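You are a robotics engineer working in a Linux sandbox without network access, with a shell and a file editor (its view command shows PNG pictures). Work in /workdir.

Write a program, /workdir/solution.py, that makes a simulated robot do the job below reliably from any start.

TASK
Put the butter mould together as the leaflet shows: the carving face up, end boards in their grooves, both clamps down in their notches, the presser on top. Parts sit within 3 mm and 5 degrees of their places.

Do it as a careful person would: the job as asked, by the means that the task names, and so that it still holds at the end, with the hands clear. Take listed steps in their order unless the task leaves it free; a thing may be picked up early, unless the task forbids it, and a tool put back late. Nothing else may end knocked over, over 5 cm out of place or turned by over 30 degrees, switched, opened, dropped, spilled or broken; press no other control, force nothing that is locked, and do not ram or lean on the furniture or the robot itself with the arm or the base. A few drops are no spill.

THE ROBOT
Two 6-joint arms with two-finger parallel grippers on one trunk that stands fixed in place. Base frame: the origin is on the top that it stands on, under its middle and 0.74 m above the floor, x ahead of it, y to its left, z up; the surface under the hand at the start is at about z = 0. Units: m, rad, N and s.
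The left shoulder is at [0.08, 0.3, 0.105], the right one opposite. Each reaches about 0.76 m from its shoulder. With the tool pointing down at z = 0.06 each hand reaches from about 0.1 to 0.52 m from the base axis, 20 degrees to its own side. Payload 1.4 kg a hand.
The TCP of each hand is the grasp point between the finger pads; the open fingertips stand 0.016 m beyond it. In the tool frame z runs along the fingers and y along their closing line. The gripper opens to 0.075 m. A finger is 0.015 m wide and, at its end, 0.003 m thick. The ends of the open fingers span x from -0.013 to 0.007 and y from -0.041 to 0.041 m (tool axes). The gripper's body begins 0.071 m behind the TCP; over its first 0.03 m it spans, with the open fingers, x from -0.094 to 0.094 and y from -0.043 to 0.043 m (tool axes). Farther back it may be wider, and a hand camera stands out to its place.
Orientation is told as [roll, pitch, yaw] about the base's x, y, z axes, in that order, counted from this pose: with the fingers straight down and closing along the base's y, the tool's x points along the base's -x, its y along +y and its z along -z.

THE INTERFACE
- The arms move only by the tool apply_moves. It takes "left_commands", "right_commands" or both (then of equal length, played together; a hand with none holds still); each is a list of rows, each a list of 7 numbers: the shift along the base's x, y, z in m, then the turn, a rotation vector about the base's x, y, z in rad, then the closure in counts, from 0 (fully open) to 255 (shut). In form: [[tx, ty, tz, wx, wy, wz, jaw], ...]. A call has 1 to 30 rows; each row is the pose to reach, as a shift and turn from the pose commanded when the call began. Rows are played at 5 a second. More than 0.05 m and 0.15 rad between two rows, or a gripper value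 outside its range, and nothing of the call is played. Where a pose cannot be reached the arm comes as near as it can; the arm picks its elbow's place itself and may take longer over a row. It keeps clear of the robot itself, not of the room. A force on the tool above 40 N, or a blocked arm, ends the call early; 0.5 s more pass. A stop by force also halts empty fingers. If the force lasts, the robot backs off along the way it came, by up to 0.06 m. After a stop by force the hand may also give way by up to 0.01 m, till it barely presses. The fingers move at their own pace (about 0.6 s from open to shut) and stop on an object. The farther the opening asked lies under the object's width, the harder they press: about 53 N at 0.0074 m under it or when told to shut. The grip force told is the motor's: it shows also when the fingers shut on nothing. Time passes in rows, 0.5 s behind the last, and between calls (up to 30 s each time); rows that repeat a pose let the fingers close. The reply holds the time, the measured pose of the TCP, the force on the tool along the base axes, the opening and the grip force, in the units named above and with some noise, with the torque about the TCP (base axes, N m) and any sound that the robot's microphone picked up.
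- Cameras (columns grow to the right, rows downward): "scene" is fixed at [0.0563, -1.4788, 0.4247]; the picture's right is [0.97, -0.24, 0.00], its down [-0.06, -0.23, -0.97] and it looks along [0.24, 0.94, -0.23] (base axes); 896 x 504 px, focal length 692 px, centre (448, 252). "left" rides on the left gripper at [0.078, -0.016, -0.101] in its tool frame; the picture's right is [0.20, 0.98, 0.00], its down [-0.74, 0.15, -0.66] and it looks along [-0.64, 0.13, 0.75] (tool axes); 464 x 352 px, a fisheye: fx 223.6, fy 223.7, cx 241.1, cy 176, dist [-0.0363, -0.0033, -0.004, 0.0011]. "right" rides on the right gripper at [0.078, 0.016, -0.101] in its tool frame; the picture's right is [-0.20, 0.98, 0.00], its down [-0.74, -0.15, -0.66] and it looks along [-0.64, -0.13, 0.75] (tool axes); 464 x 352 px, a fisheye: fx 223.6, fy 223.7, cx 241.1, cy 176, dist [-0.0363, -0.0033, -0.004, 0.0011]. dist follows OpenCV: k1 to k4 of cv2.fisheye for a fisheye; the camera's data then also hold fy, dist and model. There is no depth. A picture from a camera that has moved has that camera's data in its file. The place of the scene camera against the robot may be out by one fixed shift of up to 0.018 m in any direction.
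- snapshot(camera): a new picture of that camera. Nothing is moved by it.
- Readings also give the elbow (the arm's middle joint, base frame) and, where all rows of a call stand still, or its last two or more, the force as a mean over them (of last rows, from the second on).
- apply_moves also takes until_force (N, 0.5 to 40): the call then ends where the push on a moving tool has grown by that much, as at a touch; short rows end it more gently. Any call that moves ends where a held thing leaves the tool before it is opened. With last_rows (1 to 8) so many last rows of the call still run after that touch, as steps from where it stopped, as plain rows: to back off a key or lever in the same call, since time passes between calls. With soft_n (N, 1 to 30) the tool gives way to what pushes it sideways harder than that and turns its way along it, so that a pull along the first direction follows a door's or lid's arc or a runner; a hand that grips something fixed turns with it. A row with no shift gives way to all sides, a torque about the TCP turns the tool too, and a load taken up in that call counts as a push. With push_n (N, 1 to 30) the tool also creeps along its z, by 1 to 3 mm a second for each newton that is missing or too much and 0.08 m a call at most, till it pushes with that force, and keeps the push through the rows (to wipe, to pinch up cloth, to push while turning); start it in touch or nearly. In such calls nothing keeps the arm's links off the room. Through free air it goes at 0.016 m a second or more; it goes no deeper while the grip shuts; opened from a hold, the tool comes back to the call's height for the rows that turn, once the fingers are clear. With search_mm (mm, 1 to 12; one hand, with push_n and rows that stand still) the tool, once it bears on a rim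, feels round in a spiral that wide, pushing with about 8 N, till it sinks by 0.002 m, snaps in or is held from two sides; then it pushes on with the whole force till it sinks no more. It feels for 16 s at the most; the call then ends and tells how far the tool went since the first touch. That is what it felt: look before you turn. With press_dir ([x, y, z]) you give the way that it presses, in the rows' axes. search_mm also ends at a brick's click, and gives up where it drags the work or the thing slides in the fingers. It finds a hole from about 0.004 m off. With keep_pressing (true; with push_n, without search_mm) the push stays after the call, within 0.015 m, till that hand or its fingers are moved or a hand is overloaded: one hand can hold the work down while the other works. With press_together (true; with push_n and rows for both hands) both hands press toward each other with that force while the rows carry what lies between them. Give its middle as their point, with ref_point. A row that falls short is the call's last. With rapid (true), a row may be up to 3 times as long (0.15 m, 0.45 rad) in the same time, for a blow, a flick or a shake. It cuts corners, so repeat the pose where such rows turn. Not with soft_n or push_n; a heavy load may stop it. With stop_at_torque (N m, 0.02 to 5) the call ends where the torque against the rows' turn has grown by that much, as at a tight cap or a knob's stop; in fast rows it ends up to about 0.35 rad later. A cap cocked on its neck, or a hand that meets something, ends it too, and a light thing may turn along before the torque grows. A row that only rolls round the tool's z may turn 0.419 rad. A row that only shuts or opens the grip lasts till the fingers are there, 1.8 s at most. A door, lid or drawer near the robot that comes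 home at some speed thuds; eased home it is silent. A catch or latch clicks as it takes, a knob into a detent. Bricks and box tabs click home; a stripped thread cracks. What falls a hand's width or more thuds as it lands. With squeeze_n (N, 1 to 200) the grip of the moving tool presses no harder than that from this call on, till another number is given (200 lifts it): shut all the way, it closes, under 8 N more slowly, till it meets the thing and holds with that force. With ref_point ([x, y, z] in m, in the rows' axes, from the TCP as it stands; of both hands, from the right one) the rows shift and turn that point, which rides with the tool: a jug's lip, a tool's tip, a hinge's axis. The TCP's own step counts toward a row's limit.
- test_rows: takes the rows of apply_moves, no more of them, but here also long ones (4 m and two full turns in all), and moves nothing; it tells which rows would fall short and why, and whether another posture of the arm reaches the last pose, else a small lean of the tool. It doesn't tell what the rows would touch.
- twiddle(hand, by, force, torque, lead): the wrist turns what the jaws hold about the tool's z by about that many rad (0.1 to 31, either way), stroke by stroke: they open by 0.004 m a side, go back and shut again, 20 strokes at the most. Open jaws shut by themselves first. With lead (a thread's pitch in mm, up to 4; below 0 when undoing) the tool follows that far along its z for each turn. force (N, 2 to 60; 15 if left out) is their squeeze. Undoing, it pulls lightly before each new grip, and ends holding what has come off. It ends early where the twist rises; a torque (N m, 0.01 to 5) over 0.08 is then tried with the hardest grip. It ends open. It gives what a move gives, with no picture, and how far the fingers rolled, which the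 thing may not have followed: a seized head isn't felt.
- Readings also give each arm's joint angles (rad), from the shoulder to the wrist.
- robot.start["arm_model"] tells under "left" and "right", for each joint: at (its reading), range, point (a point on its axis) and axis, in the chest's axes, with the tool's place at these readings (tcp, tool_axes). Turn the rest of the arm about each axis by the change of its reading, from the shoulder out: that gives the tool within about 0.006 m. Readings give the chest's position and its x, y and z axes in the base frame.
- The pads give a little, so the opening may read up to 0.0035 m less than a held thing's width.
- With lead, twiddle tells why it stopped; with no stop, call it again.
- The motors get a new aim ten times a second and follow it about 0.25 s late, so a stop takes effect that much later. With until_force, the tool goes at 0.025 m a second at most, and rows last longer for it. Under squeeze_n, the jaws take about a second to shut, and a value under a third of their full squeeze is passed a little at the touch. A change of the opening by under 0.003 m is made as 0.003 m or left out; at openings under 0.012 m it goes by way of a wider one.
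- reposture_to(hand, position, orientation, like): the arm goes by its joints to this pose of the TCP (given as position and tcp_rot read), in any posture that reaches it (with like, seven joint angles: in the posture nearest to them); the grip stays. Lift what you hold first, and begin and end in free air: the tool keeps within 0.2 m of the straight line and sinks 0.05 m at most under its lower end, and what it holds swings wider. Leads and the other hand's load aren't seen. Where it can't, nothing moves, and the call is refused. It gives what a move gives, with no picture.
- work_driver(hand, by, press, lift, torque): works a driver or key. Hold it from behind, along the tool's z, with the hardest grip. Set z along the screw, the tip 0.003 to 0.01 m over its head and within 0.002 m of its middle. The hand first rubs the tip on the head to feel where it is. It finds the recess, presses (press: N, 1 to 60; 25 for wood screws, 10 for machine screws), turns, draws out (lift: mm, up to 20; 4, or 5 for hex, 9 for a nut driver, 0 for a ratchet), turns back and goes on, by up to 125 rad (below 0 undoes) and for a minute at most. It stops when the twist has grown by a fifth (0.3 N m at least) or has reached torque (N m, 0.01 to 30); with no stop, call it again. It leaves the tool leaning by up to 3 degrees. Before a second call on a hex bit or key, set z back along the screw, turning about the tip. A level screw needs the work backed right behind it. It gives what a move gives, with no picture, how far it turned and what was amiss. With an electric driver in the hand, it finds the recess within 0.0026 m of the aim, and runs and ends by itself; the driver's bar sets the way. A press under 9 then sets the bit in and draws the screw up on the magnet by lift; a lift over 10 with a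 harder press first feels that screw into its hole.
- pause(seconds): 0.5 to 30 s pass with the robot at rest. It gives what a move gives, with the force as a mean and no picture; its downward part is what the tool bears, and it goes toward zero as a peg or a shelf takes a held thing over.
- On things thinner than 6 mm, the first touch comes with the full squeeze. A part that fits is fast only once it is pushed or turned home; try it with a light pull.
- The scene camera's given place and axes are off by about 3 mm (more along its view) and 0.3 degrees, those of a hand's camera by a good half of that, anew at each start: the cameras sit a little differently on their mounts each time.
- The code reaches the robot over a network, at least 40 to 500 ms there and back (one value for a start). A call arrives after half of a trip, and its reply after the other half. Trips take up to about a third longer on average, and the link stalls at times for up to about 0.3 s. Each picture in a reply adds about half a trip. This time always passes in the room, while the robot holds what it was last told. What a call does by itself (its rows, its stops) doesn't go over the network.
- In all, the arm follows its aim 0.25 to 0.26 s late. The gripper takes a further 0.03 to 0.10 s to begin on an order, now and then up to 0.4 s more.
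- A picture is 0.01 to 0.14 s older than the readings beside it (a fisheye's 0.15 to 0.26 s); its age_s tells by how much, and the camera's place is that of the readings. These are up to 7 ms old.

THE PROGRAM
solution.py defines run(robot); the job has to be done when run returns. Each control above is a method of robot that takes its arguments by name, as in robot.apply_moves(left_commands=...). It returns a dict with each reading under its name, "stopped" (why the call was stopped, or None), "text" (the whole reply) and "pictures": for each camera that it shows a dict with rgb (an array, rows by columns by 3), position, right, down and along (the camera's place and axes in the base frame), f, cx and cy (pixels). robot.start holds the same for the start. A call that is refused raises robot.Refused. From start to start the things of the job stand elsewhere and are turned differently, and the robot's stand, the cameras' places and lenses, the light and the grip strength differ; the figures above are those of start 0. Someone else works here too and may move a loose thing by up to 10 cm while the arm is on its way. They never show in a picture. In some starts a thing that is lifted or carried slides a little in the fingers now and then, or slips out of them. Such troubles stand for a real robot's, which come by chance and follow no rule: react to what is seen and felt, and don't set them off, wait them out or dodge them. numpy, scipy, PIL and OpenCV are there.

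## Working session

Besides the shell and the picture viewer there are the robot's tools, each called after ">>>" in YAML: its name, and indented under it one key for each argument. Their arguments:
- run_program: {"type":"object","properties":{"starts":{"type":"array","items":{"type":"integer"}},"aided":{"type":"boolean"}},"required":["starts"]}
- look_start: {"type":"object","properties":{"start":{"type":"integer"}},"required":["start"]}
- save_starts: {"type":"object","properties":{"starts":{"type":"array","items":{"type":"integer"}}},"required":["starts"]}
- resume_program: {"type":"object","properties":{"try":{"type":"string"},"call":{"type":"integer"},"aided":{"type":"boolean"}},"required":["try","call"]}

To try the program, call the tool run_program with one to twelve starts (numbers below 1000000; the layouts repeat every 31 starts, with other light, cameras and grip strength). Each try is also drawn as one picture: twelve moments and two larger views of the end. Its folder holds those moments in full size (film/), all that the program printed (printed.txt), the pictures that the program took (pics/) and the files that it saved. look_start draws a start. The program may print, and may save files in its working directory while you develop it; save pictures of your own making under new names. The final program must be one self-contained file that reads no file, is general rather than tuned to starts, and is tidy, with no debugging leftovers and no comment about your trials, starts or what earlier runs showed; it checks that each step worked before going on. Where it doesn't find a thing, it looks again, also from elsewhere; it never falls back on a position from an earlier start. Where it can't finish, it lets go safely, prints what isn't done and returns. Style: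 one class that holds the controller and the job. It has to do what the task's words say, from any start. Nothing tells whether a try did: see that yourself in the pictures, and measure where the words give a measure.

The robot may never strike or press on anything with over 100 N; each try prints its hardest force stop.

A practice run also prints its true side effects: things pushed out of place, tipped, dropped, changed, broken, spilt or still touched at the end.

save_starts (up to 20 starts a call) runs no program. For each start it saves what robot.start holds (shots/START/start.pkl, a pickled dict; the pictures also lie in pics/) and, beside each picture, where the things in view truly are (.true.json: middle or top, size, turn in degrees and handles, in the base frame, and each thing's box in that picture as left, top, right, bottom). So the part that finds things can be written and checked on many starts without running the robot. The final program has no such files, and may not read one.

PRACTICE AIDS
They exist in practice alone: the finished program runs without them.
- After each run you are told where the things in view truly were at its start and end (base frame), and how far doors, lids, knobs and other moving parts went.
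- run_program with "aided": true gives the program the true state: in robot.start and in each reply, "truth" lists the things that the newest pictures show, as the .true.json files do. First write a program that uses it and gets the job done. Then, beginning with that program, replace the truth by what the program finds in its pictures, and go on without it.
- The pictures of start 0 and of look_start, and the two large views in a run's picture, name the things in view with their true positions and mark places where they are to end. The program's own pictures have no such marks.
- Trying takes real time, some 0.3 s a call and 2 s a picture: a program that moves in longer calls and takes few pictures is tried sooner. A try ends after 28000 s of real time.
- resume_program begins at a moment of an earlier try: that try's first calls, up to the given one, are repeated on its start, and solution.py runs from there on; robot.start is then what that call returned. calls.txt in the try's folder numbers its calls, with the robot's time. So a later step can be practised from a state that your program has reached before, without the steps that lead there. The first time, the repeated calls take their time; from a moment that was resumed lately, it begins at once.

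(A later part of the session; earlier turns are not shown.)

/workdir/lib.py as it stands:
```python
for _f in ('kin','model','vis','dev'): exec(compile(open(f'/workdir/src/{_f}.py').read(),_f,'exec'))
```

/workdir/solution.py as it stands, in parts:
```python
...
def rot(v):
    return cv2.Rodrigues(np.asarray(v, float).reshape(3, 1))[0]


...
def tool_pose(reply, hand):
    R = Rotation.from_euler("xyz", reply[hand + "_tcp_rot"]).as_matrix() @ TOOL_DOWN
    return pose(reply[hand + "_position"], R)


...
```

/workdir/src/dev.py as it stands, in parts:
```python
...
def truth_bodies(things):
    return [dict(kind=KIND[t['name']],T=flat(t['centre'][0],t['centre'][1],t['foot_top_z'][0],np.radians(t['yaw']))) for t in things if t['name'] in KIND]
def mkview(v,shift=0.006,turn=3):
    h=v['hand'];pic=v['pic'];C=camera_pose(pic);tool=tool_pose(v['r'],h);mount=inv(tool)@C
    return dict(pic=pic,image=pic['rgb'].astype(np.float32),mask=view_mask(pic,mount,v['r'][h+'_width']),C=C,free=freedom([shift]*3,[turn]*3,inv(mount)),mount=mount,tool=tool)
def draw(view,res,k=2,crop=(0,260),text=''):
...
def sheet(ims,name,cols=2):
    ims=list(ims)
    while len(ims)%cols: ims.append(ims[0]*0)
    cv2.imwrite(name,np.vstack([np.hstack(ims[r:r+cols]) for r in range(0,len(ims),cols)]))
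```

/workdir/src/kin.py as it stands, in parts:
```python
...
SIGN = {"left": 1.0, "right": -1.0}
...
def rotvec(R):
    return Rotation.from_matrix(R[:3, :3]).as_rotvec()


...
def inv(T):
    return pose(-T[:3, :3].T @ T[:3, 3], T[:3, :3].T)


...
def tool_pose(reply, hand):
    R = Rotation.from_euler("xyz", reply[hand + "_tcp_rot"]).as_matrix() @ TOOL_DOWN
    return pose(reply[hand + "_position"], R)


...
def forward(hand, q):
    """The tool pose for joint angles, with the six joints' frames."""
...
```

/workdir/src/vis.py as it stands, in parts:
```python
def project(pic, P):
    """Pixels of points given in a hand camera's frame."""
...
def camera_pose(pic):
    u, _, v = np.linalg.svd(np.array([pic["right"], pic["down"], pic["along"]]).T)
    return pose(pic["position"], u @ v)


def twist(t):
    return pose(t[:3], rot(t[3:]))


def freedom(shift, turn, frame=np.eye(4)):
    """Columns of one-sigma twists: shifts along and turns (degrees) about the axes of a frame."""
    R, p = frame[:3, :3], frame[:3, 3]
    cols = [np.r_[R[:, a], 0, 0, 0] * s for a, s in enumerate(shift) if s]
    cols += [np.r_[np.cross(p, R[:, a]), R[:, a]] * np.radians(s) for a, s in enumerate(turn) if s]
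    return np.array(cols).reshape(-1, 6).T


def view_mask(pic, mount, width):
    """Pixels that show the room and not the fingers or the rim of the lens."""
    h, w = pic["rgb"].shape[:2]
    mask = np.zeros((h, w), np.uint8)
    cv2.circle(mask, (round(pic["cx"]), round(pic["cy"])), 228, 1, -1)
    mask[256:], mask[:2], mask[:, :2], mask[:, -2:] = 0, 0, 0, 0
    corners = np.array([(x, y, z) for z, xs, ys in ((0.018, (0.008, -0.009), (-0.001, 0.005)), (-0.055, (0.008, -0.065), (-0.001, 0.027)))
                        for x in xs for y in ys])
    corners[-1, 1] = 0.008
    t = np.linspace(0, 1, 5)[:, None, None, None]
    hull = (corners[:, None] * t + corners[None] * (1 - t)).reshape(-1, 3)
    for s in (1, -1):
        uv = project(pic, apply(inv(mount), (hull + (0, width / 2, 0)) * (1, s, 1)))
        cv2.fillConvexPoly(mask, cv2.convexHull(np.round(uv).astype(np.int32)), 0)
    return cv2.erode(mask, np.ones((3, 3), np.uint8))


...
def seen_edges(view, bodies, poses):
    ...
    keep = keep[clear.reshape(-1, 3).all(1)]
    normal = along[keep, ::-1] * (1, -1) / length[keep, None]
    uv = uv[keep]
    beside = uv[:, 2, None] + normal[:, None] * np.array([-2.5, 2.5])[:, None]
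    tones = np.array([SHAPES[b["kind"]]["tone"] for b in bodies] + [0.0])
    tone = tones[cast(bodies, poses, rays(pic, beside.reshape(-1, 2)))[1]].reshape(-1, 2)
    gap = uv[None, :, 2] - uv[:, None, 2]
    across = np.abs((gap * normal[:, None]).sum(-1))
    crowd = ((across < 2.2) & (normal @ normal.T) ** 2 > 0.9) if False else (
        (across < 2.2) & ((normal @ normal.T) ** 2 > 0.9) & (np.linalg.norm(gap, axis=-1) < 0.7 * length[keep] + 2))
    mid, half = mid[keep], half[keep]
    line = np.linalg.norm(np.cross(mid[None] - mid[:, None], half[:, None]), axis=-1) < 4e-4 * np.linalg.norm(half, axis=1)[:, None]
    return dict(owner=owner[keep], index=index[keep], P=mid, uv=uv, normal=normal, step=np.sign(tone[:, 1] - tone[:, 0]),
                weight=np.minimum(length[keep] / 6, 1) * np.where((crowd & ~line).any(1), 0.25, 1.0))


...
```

```bash
cd /workdir && python3 -c "
exec(open('lib.py').read())
V=pickle.load(open('v/views0.pkl','rb'))
B=truth_bodies(json.load(open('shots/0/pics/000_scene.true.json'))['things'])
for b in B: b['free']=freedom([.0004,.0004,0],[0,0,.3])
ims=[]
for i in (1,6,11,14,19,23):
    view=mkview(V[i]);r=fit(view,B); ims.append(draw(view,r,2,(0,352),str(i)))
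sheet(ims,'v/a.png',2)
"
```

```text
(no output)
```

View /workdir/v/a.png

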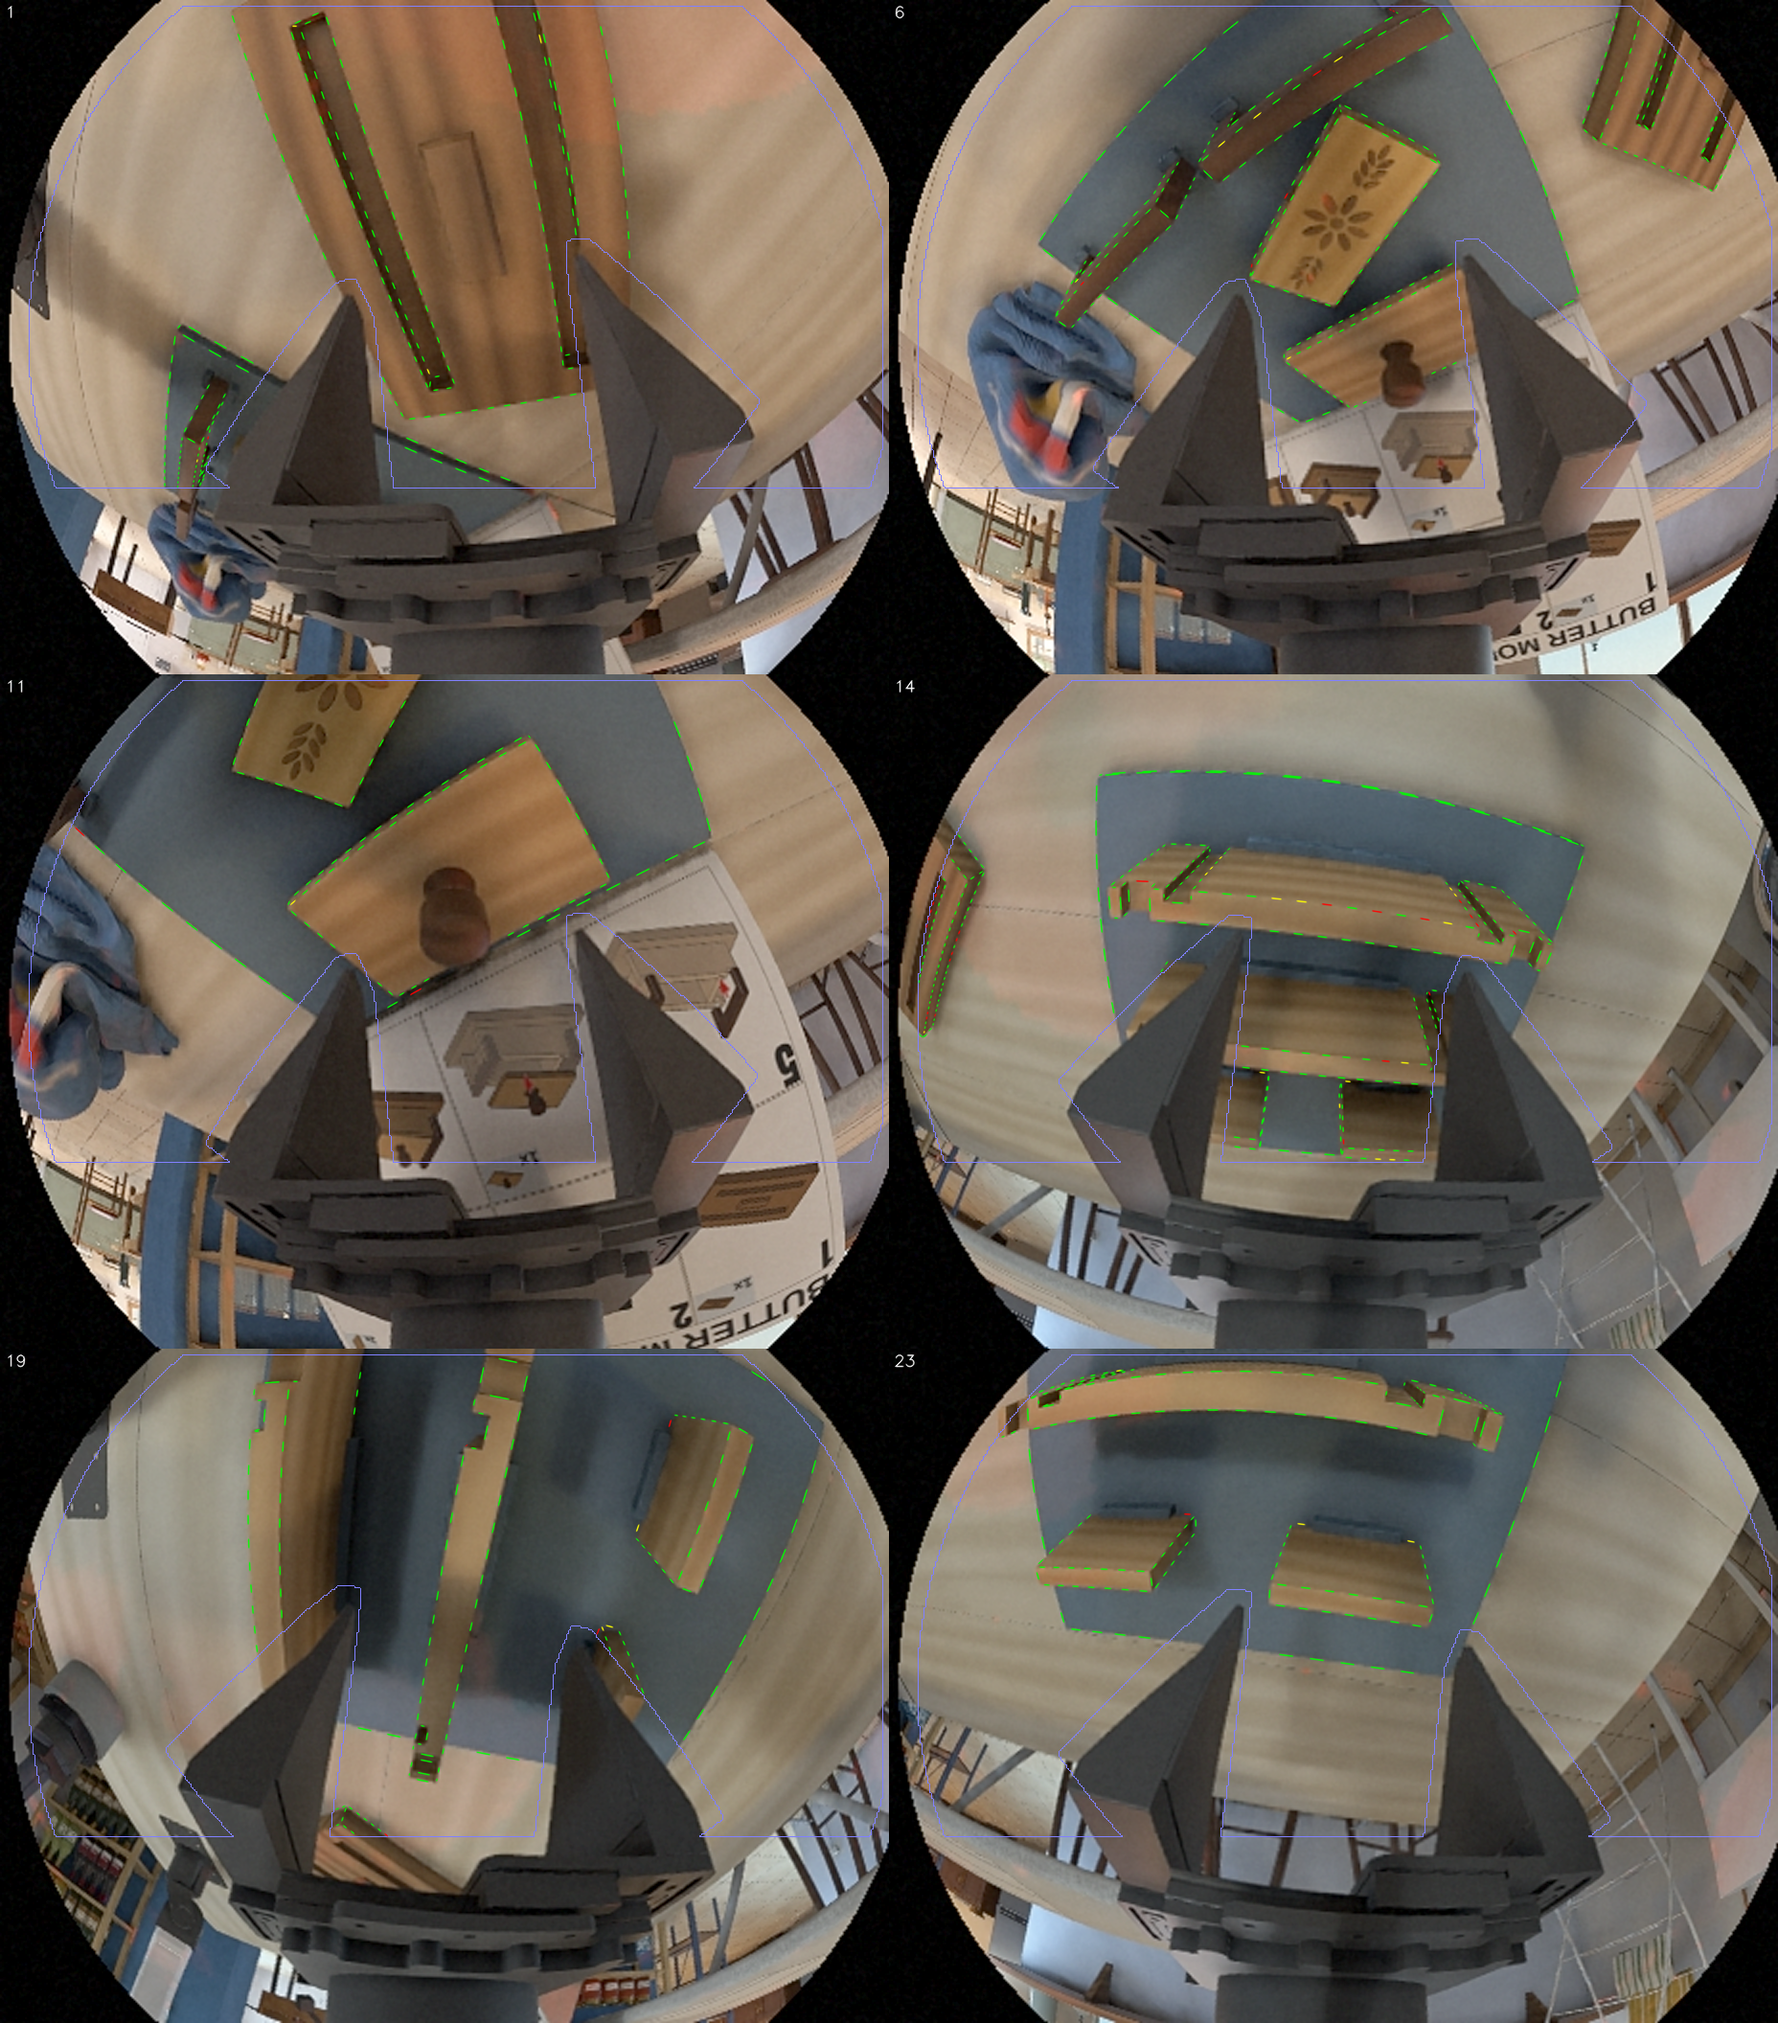

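```bash
cd /workdir && python3 -c "
exec(open('lib.py').read())
L=pickle.load(open('runs/006_start12/log.pkl','rb'))
A=np.array([l[2] for l in L]);J=np.array([l[3] for l in L]);Q=np.c_[J[:,0],J[:,1],J[:,3],J[:,4],np.pi-J[:,5],J[:,6]]
print((A-Q).mean(0)*1000,(A-Q).std(0)*1000)
for k in range(24,34): print((Q[k]-Q[24])*1000,(A[k]-Q[24])*1000)
d=np.array([forward('right',a)[0][:3,3]-forward('right',q)[0][:3,3] for a,q in zip(A,Q)]);print(d.mean(0)*1000,d.std(0)*1000)
V=pickle.load(open('v/views0.pkl','rb'))
for h in SIGN:
    M=[];M2=[]
    for v in V:
        if v['hand']==h:
            J=np.array(v['r'][h+'_joint angles']);q=J[[0,1,3,4,5,6]]*((1,1,1,1,-1,1) if h=='right' else (-1,1,1,1,1,-1))+((0,0,0,0,np.pi,0) if h=='right' else 0)
            m=inv(tool_pose(v['r'],h))@camera_pose(v['pic']);M.append(np.r_[m[:3,3],rotvec(m)])
            m=inv(forward(h,q)[0])@camera_pose(v['pic']);M2.append(np.r_[m[:3,3],rotvec(m)])
    print(h,np.mean(M,0)*1000,np.std(M,0)*1000);print(h,np.mean(M2,0)*1000,np.std(M2,0)*1000)
print(V[0]['pic']['position'],V[0]['pic']['right'])
"

```

```text
[ 0.0923  0.2801 -0.3607  0.1989 -0.0862  0.093 ] [0.7702 0.9594 0.9473 0.7972 0.7902 0.9793]
[0. 0. 0. 0. 0. 0.] [ 0.507   1.318  -0.6547 -0.5564 -0.7756 -0.6778]
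[0. 0. 0. 0. 0. 0.] [ 0.3816  0.8023 -0.1323 -0.557  -0.7496 -0.8006]
[0. 0. 0. 0. 0. 0.] [ 0.507   1.3072 -1.0403 -0.16   -0.7756 -0.6778]
[0. 0. 0. 0. 0. 0.] [-0.7292  1.4112 -1.1495 -0.0941 -0.5186 -1.8886]
[ 0.  0. -1.  0.  0.  0.] [-0.4518 -0.3911  0.3088 -1.7021 -1.0384 -1.7157]
[ 0.  0. -1.  0.  0.  0.] [-0.3259  0.1245 -0.2129 -1.7022 -1.0648 -1.5925]
[-2. -2.  0. -4.  0. -2.] [-2.2683 -0.8287 -0.2316 -4.1056  0.175  -1.6629]
[-2. -2.  0. -4.  0.  0.] [-1.7988 -0.9745 -0.0826 -4.1321  0.075  -1.2036]
[-2. -2.  0. -4.  0. -2.] [-3.0358 -0.8671 -0.1951 -4.0654  0.3386 -2.4137]
[-4. -2.  0. -4.  0. -2.] [-3.5051 -0.7206 -0.3448 -4.0387  0.4386 -2.8728]
[0.0346 0.0359 0.0177] [0.2338 0.2345 0.2639]
left [  77.8652  -16.6524 -100.7532 -600.4022 -488.4731 1302.6354] [0.6296 0.4294 0.1823 1.1189 1.1112 0.4811]
left [  77.8146  -16.5864 -100.7761 -599.8127 -488.6107 1302.9879] [0.5941 0.4691 0.2595 1.4714 1.5036 0.9037]
right [  77.8335   15.9451 -101.2323 -515.8687 -633.3728 1689.0178] [0.2786 0.2177 0.1876 1.3362 0.9438 0.7124]
right [  77.833    15.896  -101.2672 -515.5473 -633.2024 1689.2768] [0.2632 0.3034 0.1872 1.7156 1.0911 0.96  ]
[ 0.2742 -0.163   0.1892] [-0.3101  0.9507  0.0005]
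```

```bash
cd /workdir && mkdir -p old && cp -r src old/src1 && cp lib.py old/ && cat > src/kin.py <<'EOF'
"""Puts the butter mould together: print plate, sides, end boards, clamps, presser.

The hand cameras find every part by fitting its edges, and the same fits calibrate the soft arms.
Lengths are in metres and angles in radians unless said otherwise; poses are 4 x 4 matrices.
"""
from itertools import product
from types import SimpleNamespace

import cv2
import numpy as np
from scipy.spatial.transform import Rotation

SIGN = {"left": 1.0, "right": -1.0}
OTHER = {"left": "right", "right": "left"}
JOINT_LOW = np.array([-2.58, -1.535, 0.035, -1.535, 0.035, -2.059])
JOINT_HIGH = np.array([2.58, 2.059, 3.054, 1.535, 3.106, 2.059])
FRICTION = np.radians([0.2, 0.65, 0.5, 0.38, 0.22, 0.33])
TOOL_DOWN = np.diag([-1.0, 1.0, -1.0, 1.0])
FULL_OPEN = 0.075
FINGERTIP = 0.016
# Spread of an arm's errors: foot (shift, turn), joint zeros, sag under gravity, camera mount (shift, turn).
ARM_ERRORS = np.r_[[0.012] * 3, [0.02] * 3, [0.045] * 6, [0.008] * 4, [0.0018] * 3, [0.005] * 3]


def pose(shift=(0, 0, 0), turn=(0, 0, 0)):
    """Poses from shifts and rotation vectors."""
    shift, turn = np.broadcast_arrays(np.asarray(shift, float), np.asarray(turn, float))
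    T = np.zeros(shift.shape[:-1] + (4, 4))
    T[..., :3, :3] = Rotation.from_rotvec(turn.reshape(-1, 3).copy()).as_matrix().reshape(turn.shape + (3,))
    T[..., :3, 3], T[..., 3, 3] = shift, 1
    return T


def twist(t):
    return pose(t[..., :3], t[..., 3:])


def untwist(T):
    turn = Rotation.from_matrix(T[..., :3, :3].reshape(-1, 3, 3)).as_rotvec().reshape(T.shape[:-2] + (3,))
    return np.concatenate([T[..., :3, 3], turn], -1)


def flat(x, y, z, yaw):
    return pose((x, y, z), (0, 0, yaw))


def raised(T, height):
    return pose((0, 0, height)) @ T


def inv(T):
    return np.linalg.inv(T)


def apply(T, points):
    return np.asarray(points) @ T[..., :3, :3].swapaxes(-1, -2) + T[..., None, :3, 3]


def yaw_of(T):
    return np.arctan2(T[1, 0], T[0, 0])


def norm(v):
    return np.linalg.norm(v, axis=-1)


def forward(hand, q):
    """The frames of the six joints (turn, shoulder, elbow, pitch, swing, roll) and, last, of the tool."""
    links = ((0.06, 0.3 * SIGN[hand], 0.105), (0.02, 0, 0), (0, 0, 0.264), (-0.06, 0, 0.245), (0, 0, 0.074), (0, 0, 0))
    axes = np.array([(0, 0, 1), (0, 1, 0), (0, 1, 0), (0, 1, 0), (-1, 0, 0), (0, 0, 1)])
    steps = pose(links, (q - (0, 0, 0, 0, np.pi / 2, 0))[..., None] * axes)
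    frames = [steps[..., 0, :, :]]
    for k in range(1, 6):
        frames.append(frames[-1] @ steps[..., k, :, :])
    return frames + [frames[-1] @ pose((0.044, 0, 0.1663))]


def joints(hand, T):
    """Joint angles for tool poses; out of reach, the elbow is straight."""
    x, z = T[..., :3, 0], T[..., :3, 2]
    w = T[..., :3, 3] - 0.044 * x - 0.1663 * z - (0.06, 0.3 * SIGN[hand], 0.105)
    turn = np.arctan2(w[..., 1], w[..., 0])
    c, s = np.cos(turn), np.sin(turn)
    swing = np.arcsin(np.clip(z[..., 1] * c - z[..., 0] * s, -1, 1))
    phi = np.arctan2(z[..., 0] * c + z[..., 1] * s, z[..., 2]) % (2 * np.pi)
    r = np.hypot(w[..., 0], w[..., 1]) - 0.02 - 0.074 * np.sin(phi)
    h = w[..., 2] - 0.074 * np.cos(phi)
    upper, fore = 0.264, np.hypot(0.06, 0.245)
    bend = np.arccos(np.clip((r * r + h * h - upper ** 2 - fore ** 2) / (2 * upper * fore), -1, 1))
    shoulder = np.arctan2(r, h) - np.arctan2(fore * np.sin(bend), upper + fore * np.cos(bend))
    elbow = bend + np.arctan2(0.06, 0.245)
    x0 = np.stack([c * np.cos(phi), s * np.cos(phi), -np.sin(phi)], -1)
    roll = np.arctan2((np.cross(x0, x) * z).sum(-1), (x0 * x).sum(-1))
    return np.stack([turn, shoulder, elbow, phi - shoulder - elbow, np.pi / 2 + swing, roll], -1)


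def margin(q):
    """How far joint angles stay from their limits and from a stretched arm."""
    return np.minimum(np.minimum(q - JOINT_LOW, JOINT_HIGH - q).min(-1), (q[..., 2] - 0.5) * 0.5)


def true_tool(hand, q, errors):
    """Where the tool is when the joints read q, on an arm with these errors."""
    frames = forward(hand, q)
    at = [F[..., :3, 3] for F in frames]
    masses = ((1, 12.0, (at[1] + at[2]) / 2), (2, 10.0, (at[2] + at[3]) / 2), (4, 11.0, at[4] + 0.05 * frames[6][..., :3, 2]))
    load = np.zeros(q.shape)
    for k in range(1, 5):
        axis = frames[k][..., :3, 1] if k < 4 else -frames[k][..., :3, 0]
        load[..., k] = sum(weight * np.cross(centre - at[k], axis)[..., 2] for last, weight, centre in masses if last >= k)
    sag = np.zeros(errors.shape[:-1] + (6,))
    sag[..., 1:5] = errors[..., 12:16]
    foot = pose((0.06, 0.3 * SIGN[hand], 0))
    return foot @ twist(errors[..., :6]) @ inv(foot) @ forward(hand, q + errors[..., 6:12] + sag * load)[-1]


def read_joints(reply, hand):
    """The joint angles in a reply, averaged with those that its tool pose implies."""
    T = pose(reply[hand + "_position"], Rotation.from_euler("xyz", reply[hand + "_tcp_rot"]).as_rotvec()) @ TOOL_DOWN
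    s = SIGN[hand]
    q = np.array(reply[hand + "_joint angles"])[[0, 1, 3, 4, 5, 6]] * (-s, 1, 1, 1, s, -s) + (0, 0, 0, 0, np.pi / 2 * (1 - s), 0)
    implied = joints(hand, T)
    return (q + implied) / 2 if np.abs(q - implied).max() < 0.01 else q
EOF
python3 - <<'EOF'
import re
s=open('/workdir/src/vis.py').read()
s=s.replace('''    u, _, v = np.linalg.svd(np.array([pic["right"], pic["down"], pic["along"]]).T)
    return pose(pic["position"], u @ v)


def twist(t):
    return pose(t[:3], rot(t[3:]))
''','''    return pose(pic["position"], Rotation.from_matrix(np.array([pic["right"], pic["down"], pic["along"]]).T).as_rotvec())
''')
s=s.replace('''    crowd = ((across < 2.2) & (normal @ normal.T) ** 2 > 0.9) if False else (
        (across < 2.2) & ((normal @ normal.T) ** 2 > 0.9) & (np.linalg.norm(gap, axis=-1) < 0.7 * length[keep] + 2))''','''    crowd = (across < 2.2) & ((normal @ normal.T) ** 2 > 0.9) & (norm(gap) < 0.7 * length[keep] + 2)''')
s=s.replace('''    corners = np.array([(x, y, z) for z, xs, ys in ((0.018, (0.008, -0.009), (-0.001, 0.005)), (-0.055, (0.008, -0.065), (-0.001, 0.027)))
                        for x in xs for y in ys])
    corners[-1, 1] = 0.008
''','''    corners = np.array([(8, -1, 18), (8, 5, 18), (-9, -1, 18), (-9, 5, 18), (8, -1, -75), (8, 29, -75), (8, 29, -52), (-65, -1, -55), (-65, 8, -55)]) / 1000
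''')
open('/workdir/src/vis.py','w').write(s)
EOF
cat > vp.py <<'EOF'
exec(open('lib.py').read())
d=pickle.load(open('shots/0/start.pkl','rb'))
rng=np.random.default_rng(0)
for hand,spots in (('right',[(0.33,-0.44),(0.28,-0.13)]),('left',[(0.35,0.25),(0.37,0.55)])):
    pic=d['pictures'][hand]; mount=inv(forward(hand,read_joints(d,hand))[-1])@camera_pose(pic); mask=view_mask(pic,mount,0.075)
    q=rng.uniform([-1.3,-0.8,0.9,0.3,0.6,-1.9],[1.3,0.9,2.6,1.35,2.54,1.9],(200000,6))
    F=forward(hand,q);T=F[-1];C=T@mount
    ok=(T[:,2,3]>0.17)&(T[:,2,3]<0.4)&(C[:,2,3]>0.2)&(T[:,0,3]>0.12)&(T[:,0,3]<0.42)&(C[:,2,2]<-0.2)
    q=q[ok];C=C[ok];T=T[ok];print(len(q))
    for s in spots:
        P=np.array([(s[0]+x,s[1]+y,0) for x in np.linspace(-.2,.2,7) for y in np.linspace(-.2,.2,7) if np.hypot(x,y)<.22])
        L=apply(inv(C),P); uv=np.round(project(pic,L)).astype(int)
        vis=mask[uv[...,1].clip(0,351),uv[...,0].clip(0,463)]
        dist=norm(L); res=dist/223/(C[:,2,3,None]/dist)
        sc=(vis*np.minimum(1,0.002/res)).mean(1)
        for k in np.argsort(-sc)[:3]: print(hand,s,sc[k].round(2),vis[k].mean().round(2),q[k].round(2),'tcp',T[k,:3,3].round(2),'cam',C[k,:3,3].round(2),C[k,:3,2].round(2))
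EOF
time python3 vp.py
```

```text
18034
right (0.33, -0.44) 0.86 0.89 [-1.05 -0.28  2.12  0.9   2.22  1.12] tcp [ 0.3  -0.45  0.18] cam [ 0.27 -0.4   0.29] [ 0.22 -0.49 -0.84]
right (0.33, -0.44) 0.86 0.86 [-1.06 -0.47  2.14  1.09  1.91  1.9 ] tcp [ 0.26 -0.47  0.18] cam [ 0.28 -0.44  0.3 ] [-0.24 -0.16 -0.96]
right (0.33, -0.44) 0.85 0.86 [-1.05 -0.13  1.91  0.95  2.17  1.43] tcp [ 0.33 -0.5   0.2 ] cam [ 0.31 -0.46  0.32] [ 0.08 -0.37 -0.93]
right (0.28, -0.13) 0.88 0.95 [-0.27 -0.76  2.12  1.22  1.99  1.89] tcp [ 0.27 -0.25  0.24] cam [ 0.25 -0.22  0.36] [ 0.15 -0.26 -0.95]
right (0.28, -0.13) 0.87 0.92 [-0.14 -0.54  2.03  1.22  2.13  1.52] tcp [ 0.28 -0.2   0.23] cam [ 0.24 -0.19  0.35] [ 0.29 -0.19 -0.94]
right (0.28, -0.13) 0.87 0.89 [ 0.01 -0.19  1.75  1.25  2.05  1.44] tcp [ 0.33 -0.18  0.23] cam [ 0.3  -0.16  0.35] [ 0.27 -0.24 -0.93]
18035
left (0.35, 0.25) 0.88 0.92 [ 0.54 -0.16  1.7   1.28  1.07 -1.44] tcp [0.36 0.34 0.24] cam [0.34 0.31 0.36] [ 0.11  0.32 -0.94]
left (0.35, 0.25) 0.87 0.92 [ 0.28 -0.45  1.85  1.2   1.19 -1.57] tcp [0.33 0.27 0.26] cam [0.29 0.22 0.38] [ 0.27  0.41 -0.87]
left (0.35, 0.25) 0.86 0.95 [ 0.51 -0.09  1.51  1.3   1.31 -1.85] tcp [0.39 0.39 0.26] cam [0.4  0.35 0.39] [-0.11  0.36 -0.93]
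left (0.37, 0.55) 0.86 0.92 [ 1.22  0.12  1.5   1.19  1.08 -1.9 ] tcp [0.3  0.62 0.23] cam [0.31 0.61 0.36] [-0.14  0.04 -0.99]
left (0.37, 0.55) 0.85 0.89 [0.13 0.11 1.69 1.29 2.24 1.74] tcp [0.36 0.48 0.19] cam [0.35 0.48 0.32] [ 0.08 -0.03 -1.  ]
left (0.37, 0.55) 0.85 0.86 [ 1.07  0.17  1.39  1.32  1.18 -1.76] tcp [0.33 0.57 0.23] cam [0.36 0.56 0.35] [-0.24  0.13 -0.96]
real	0m1.836s
user	0m1.283s
sys	0m0.661s
```

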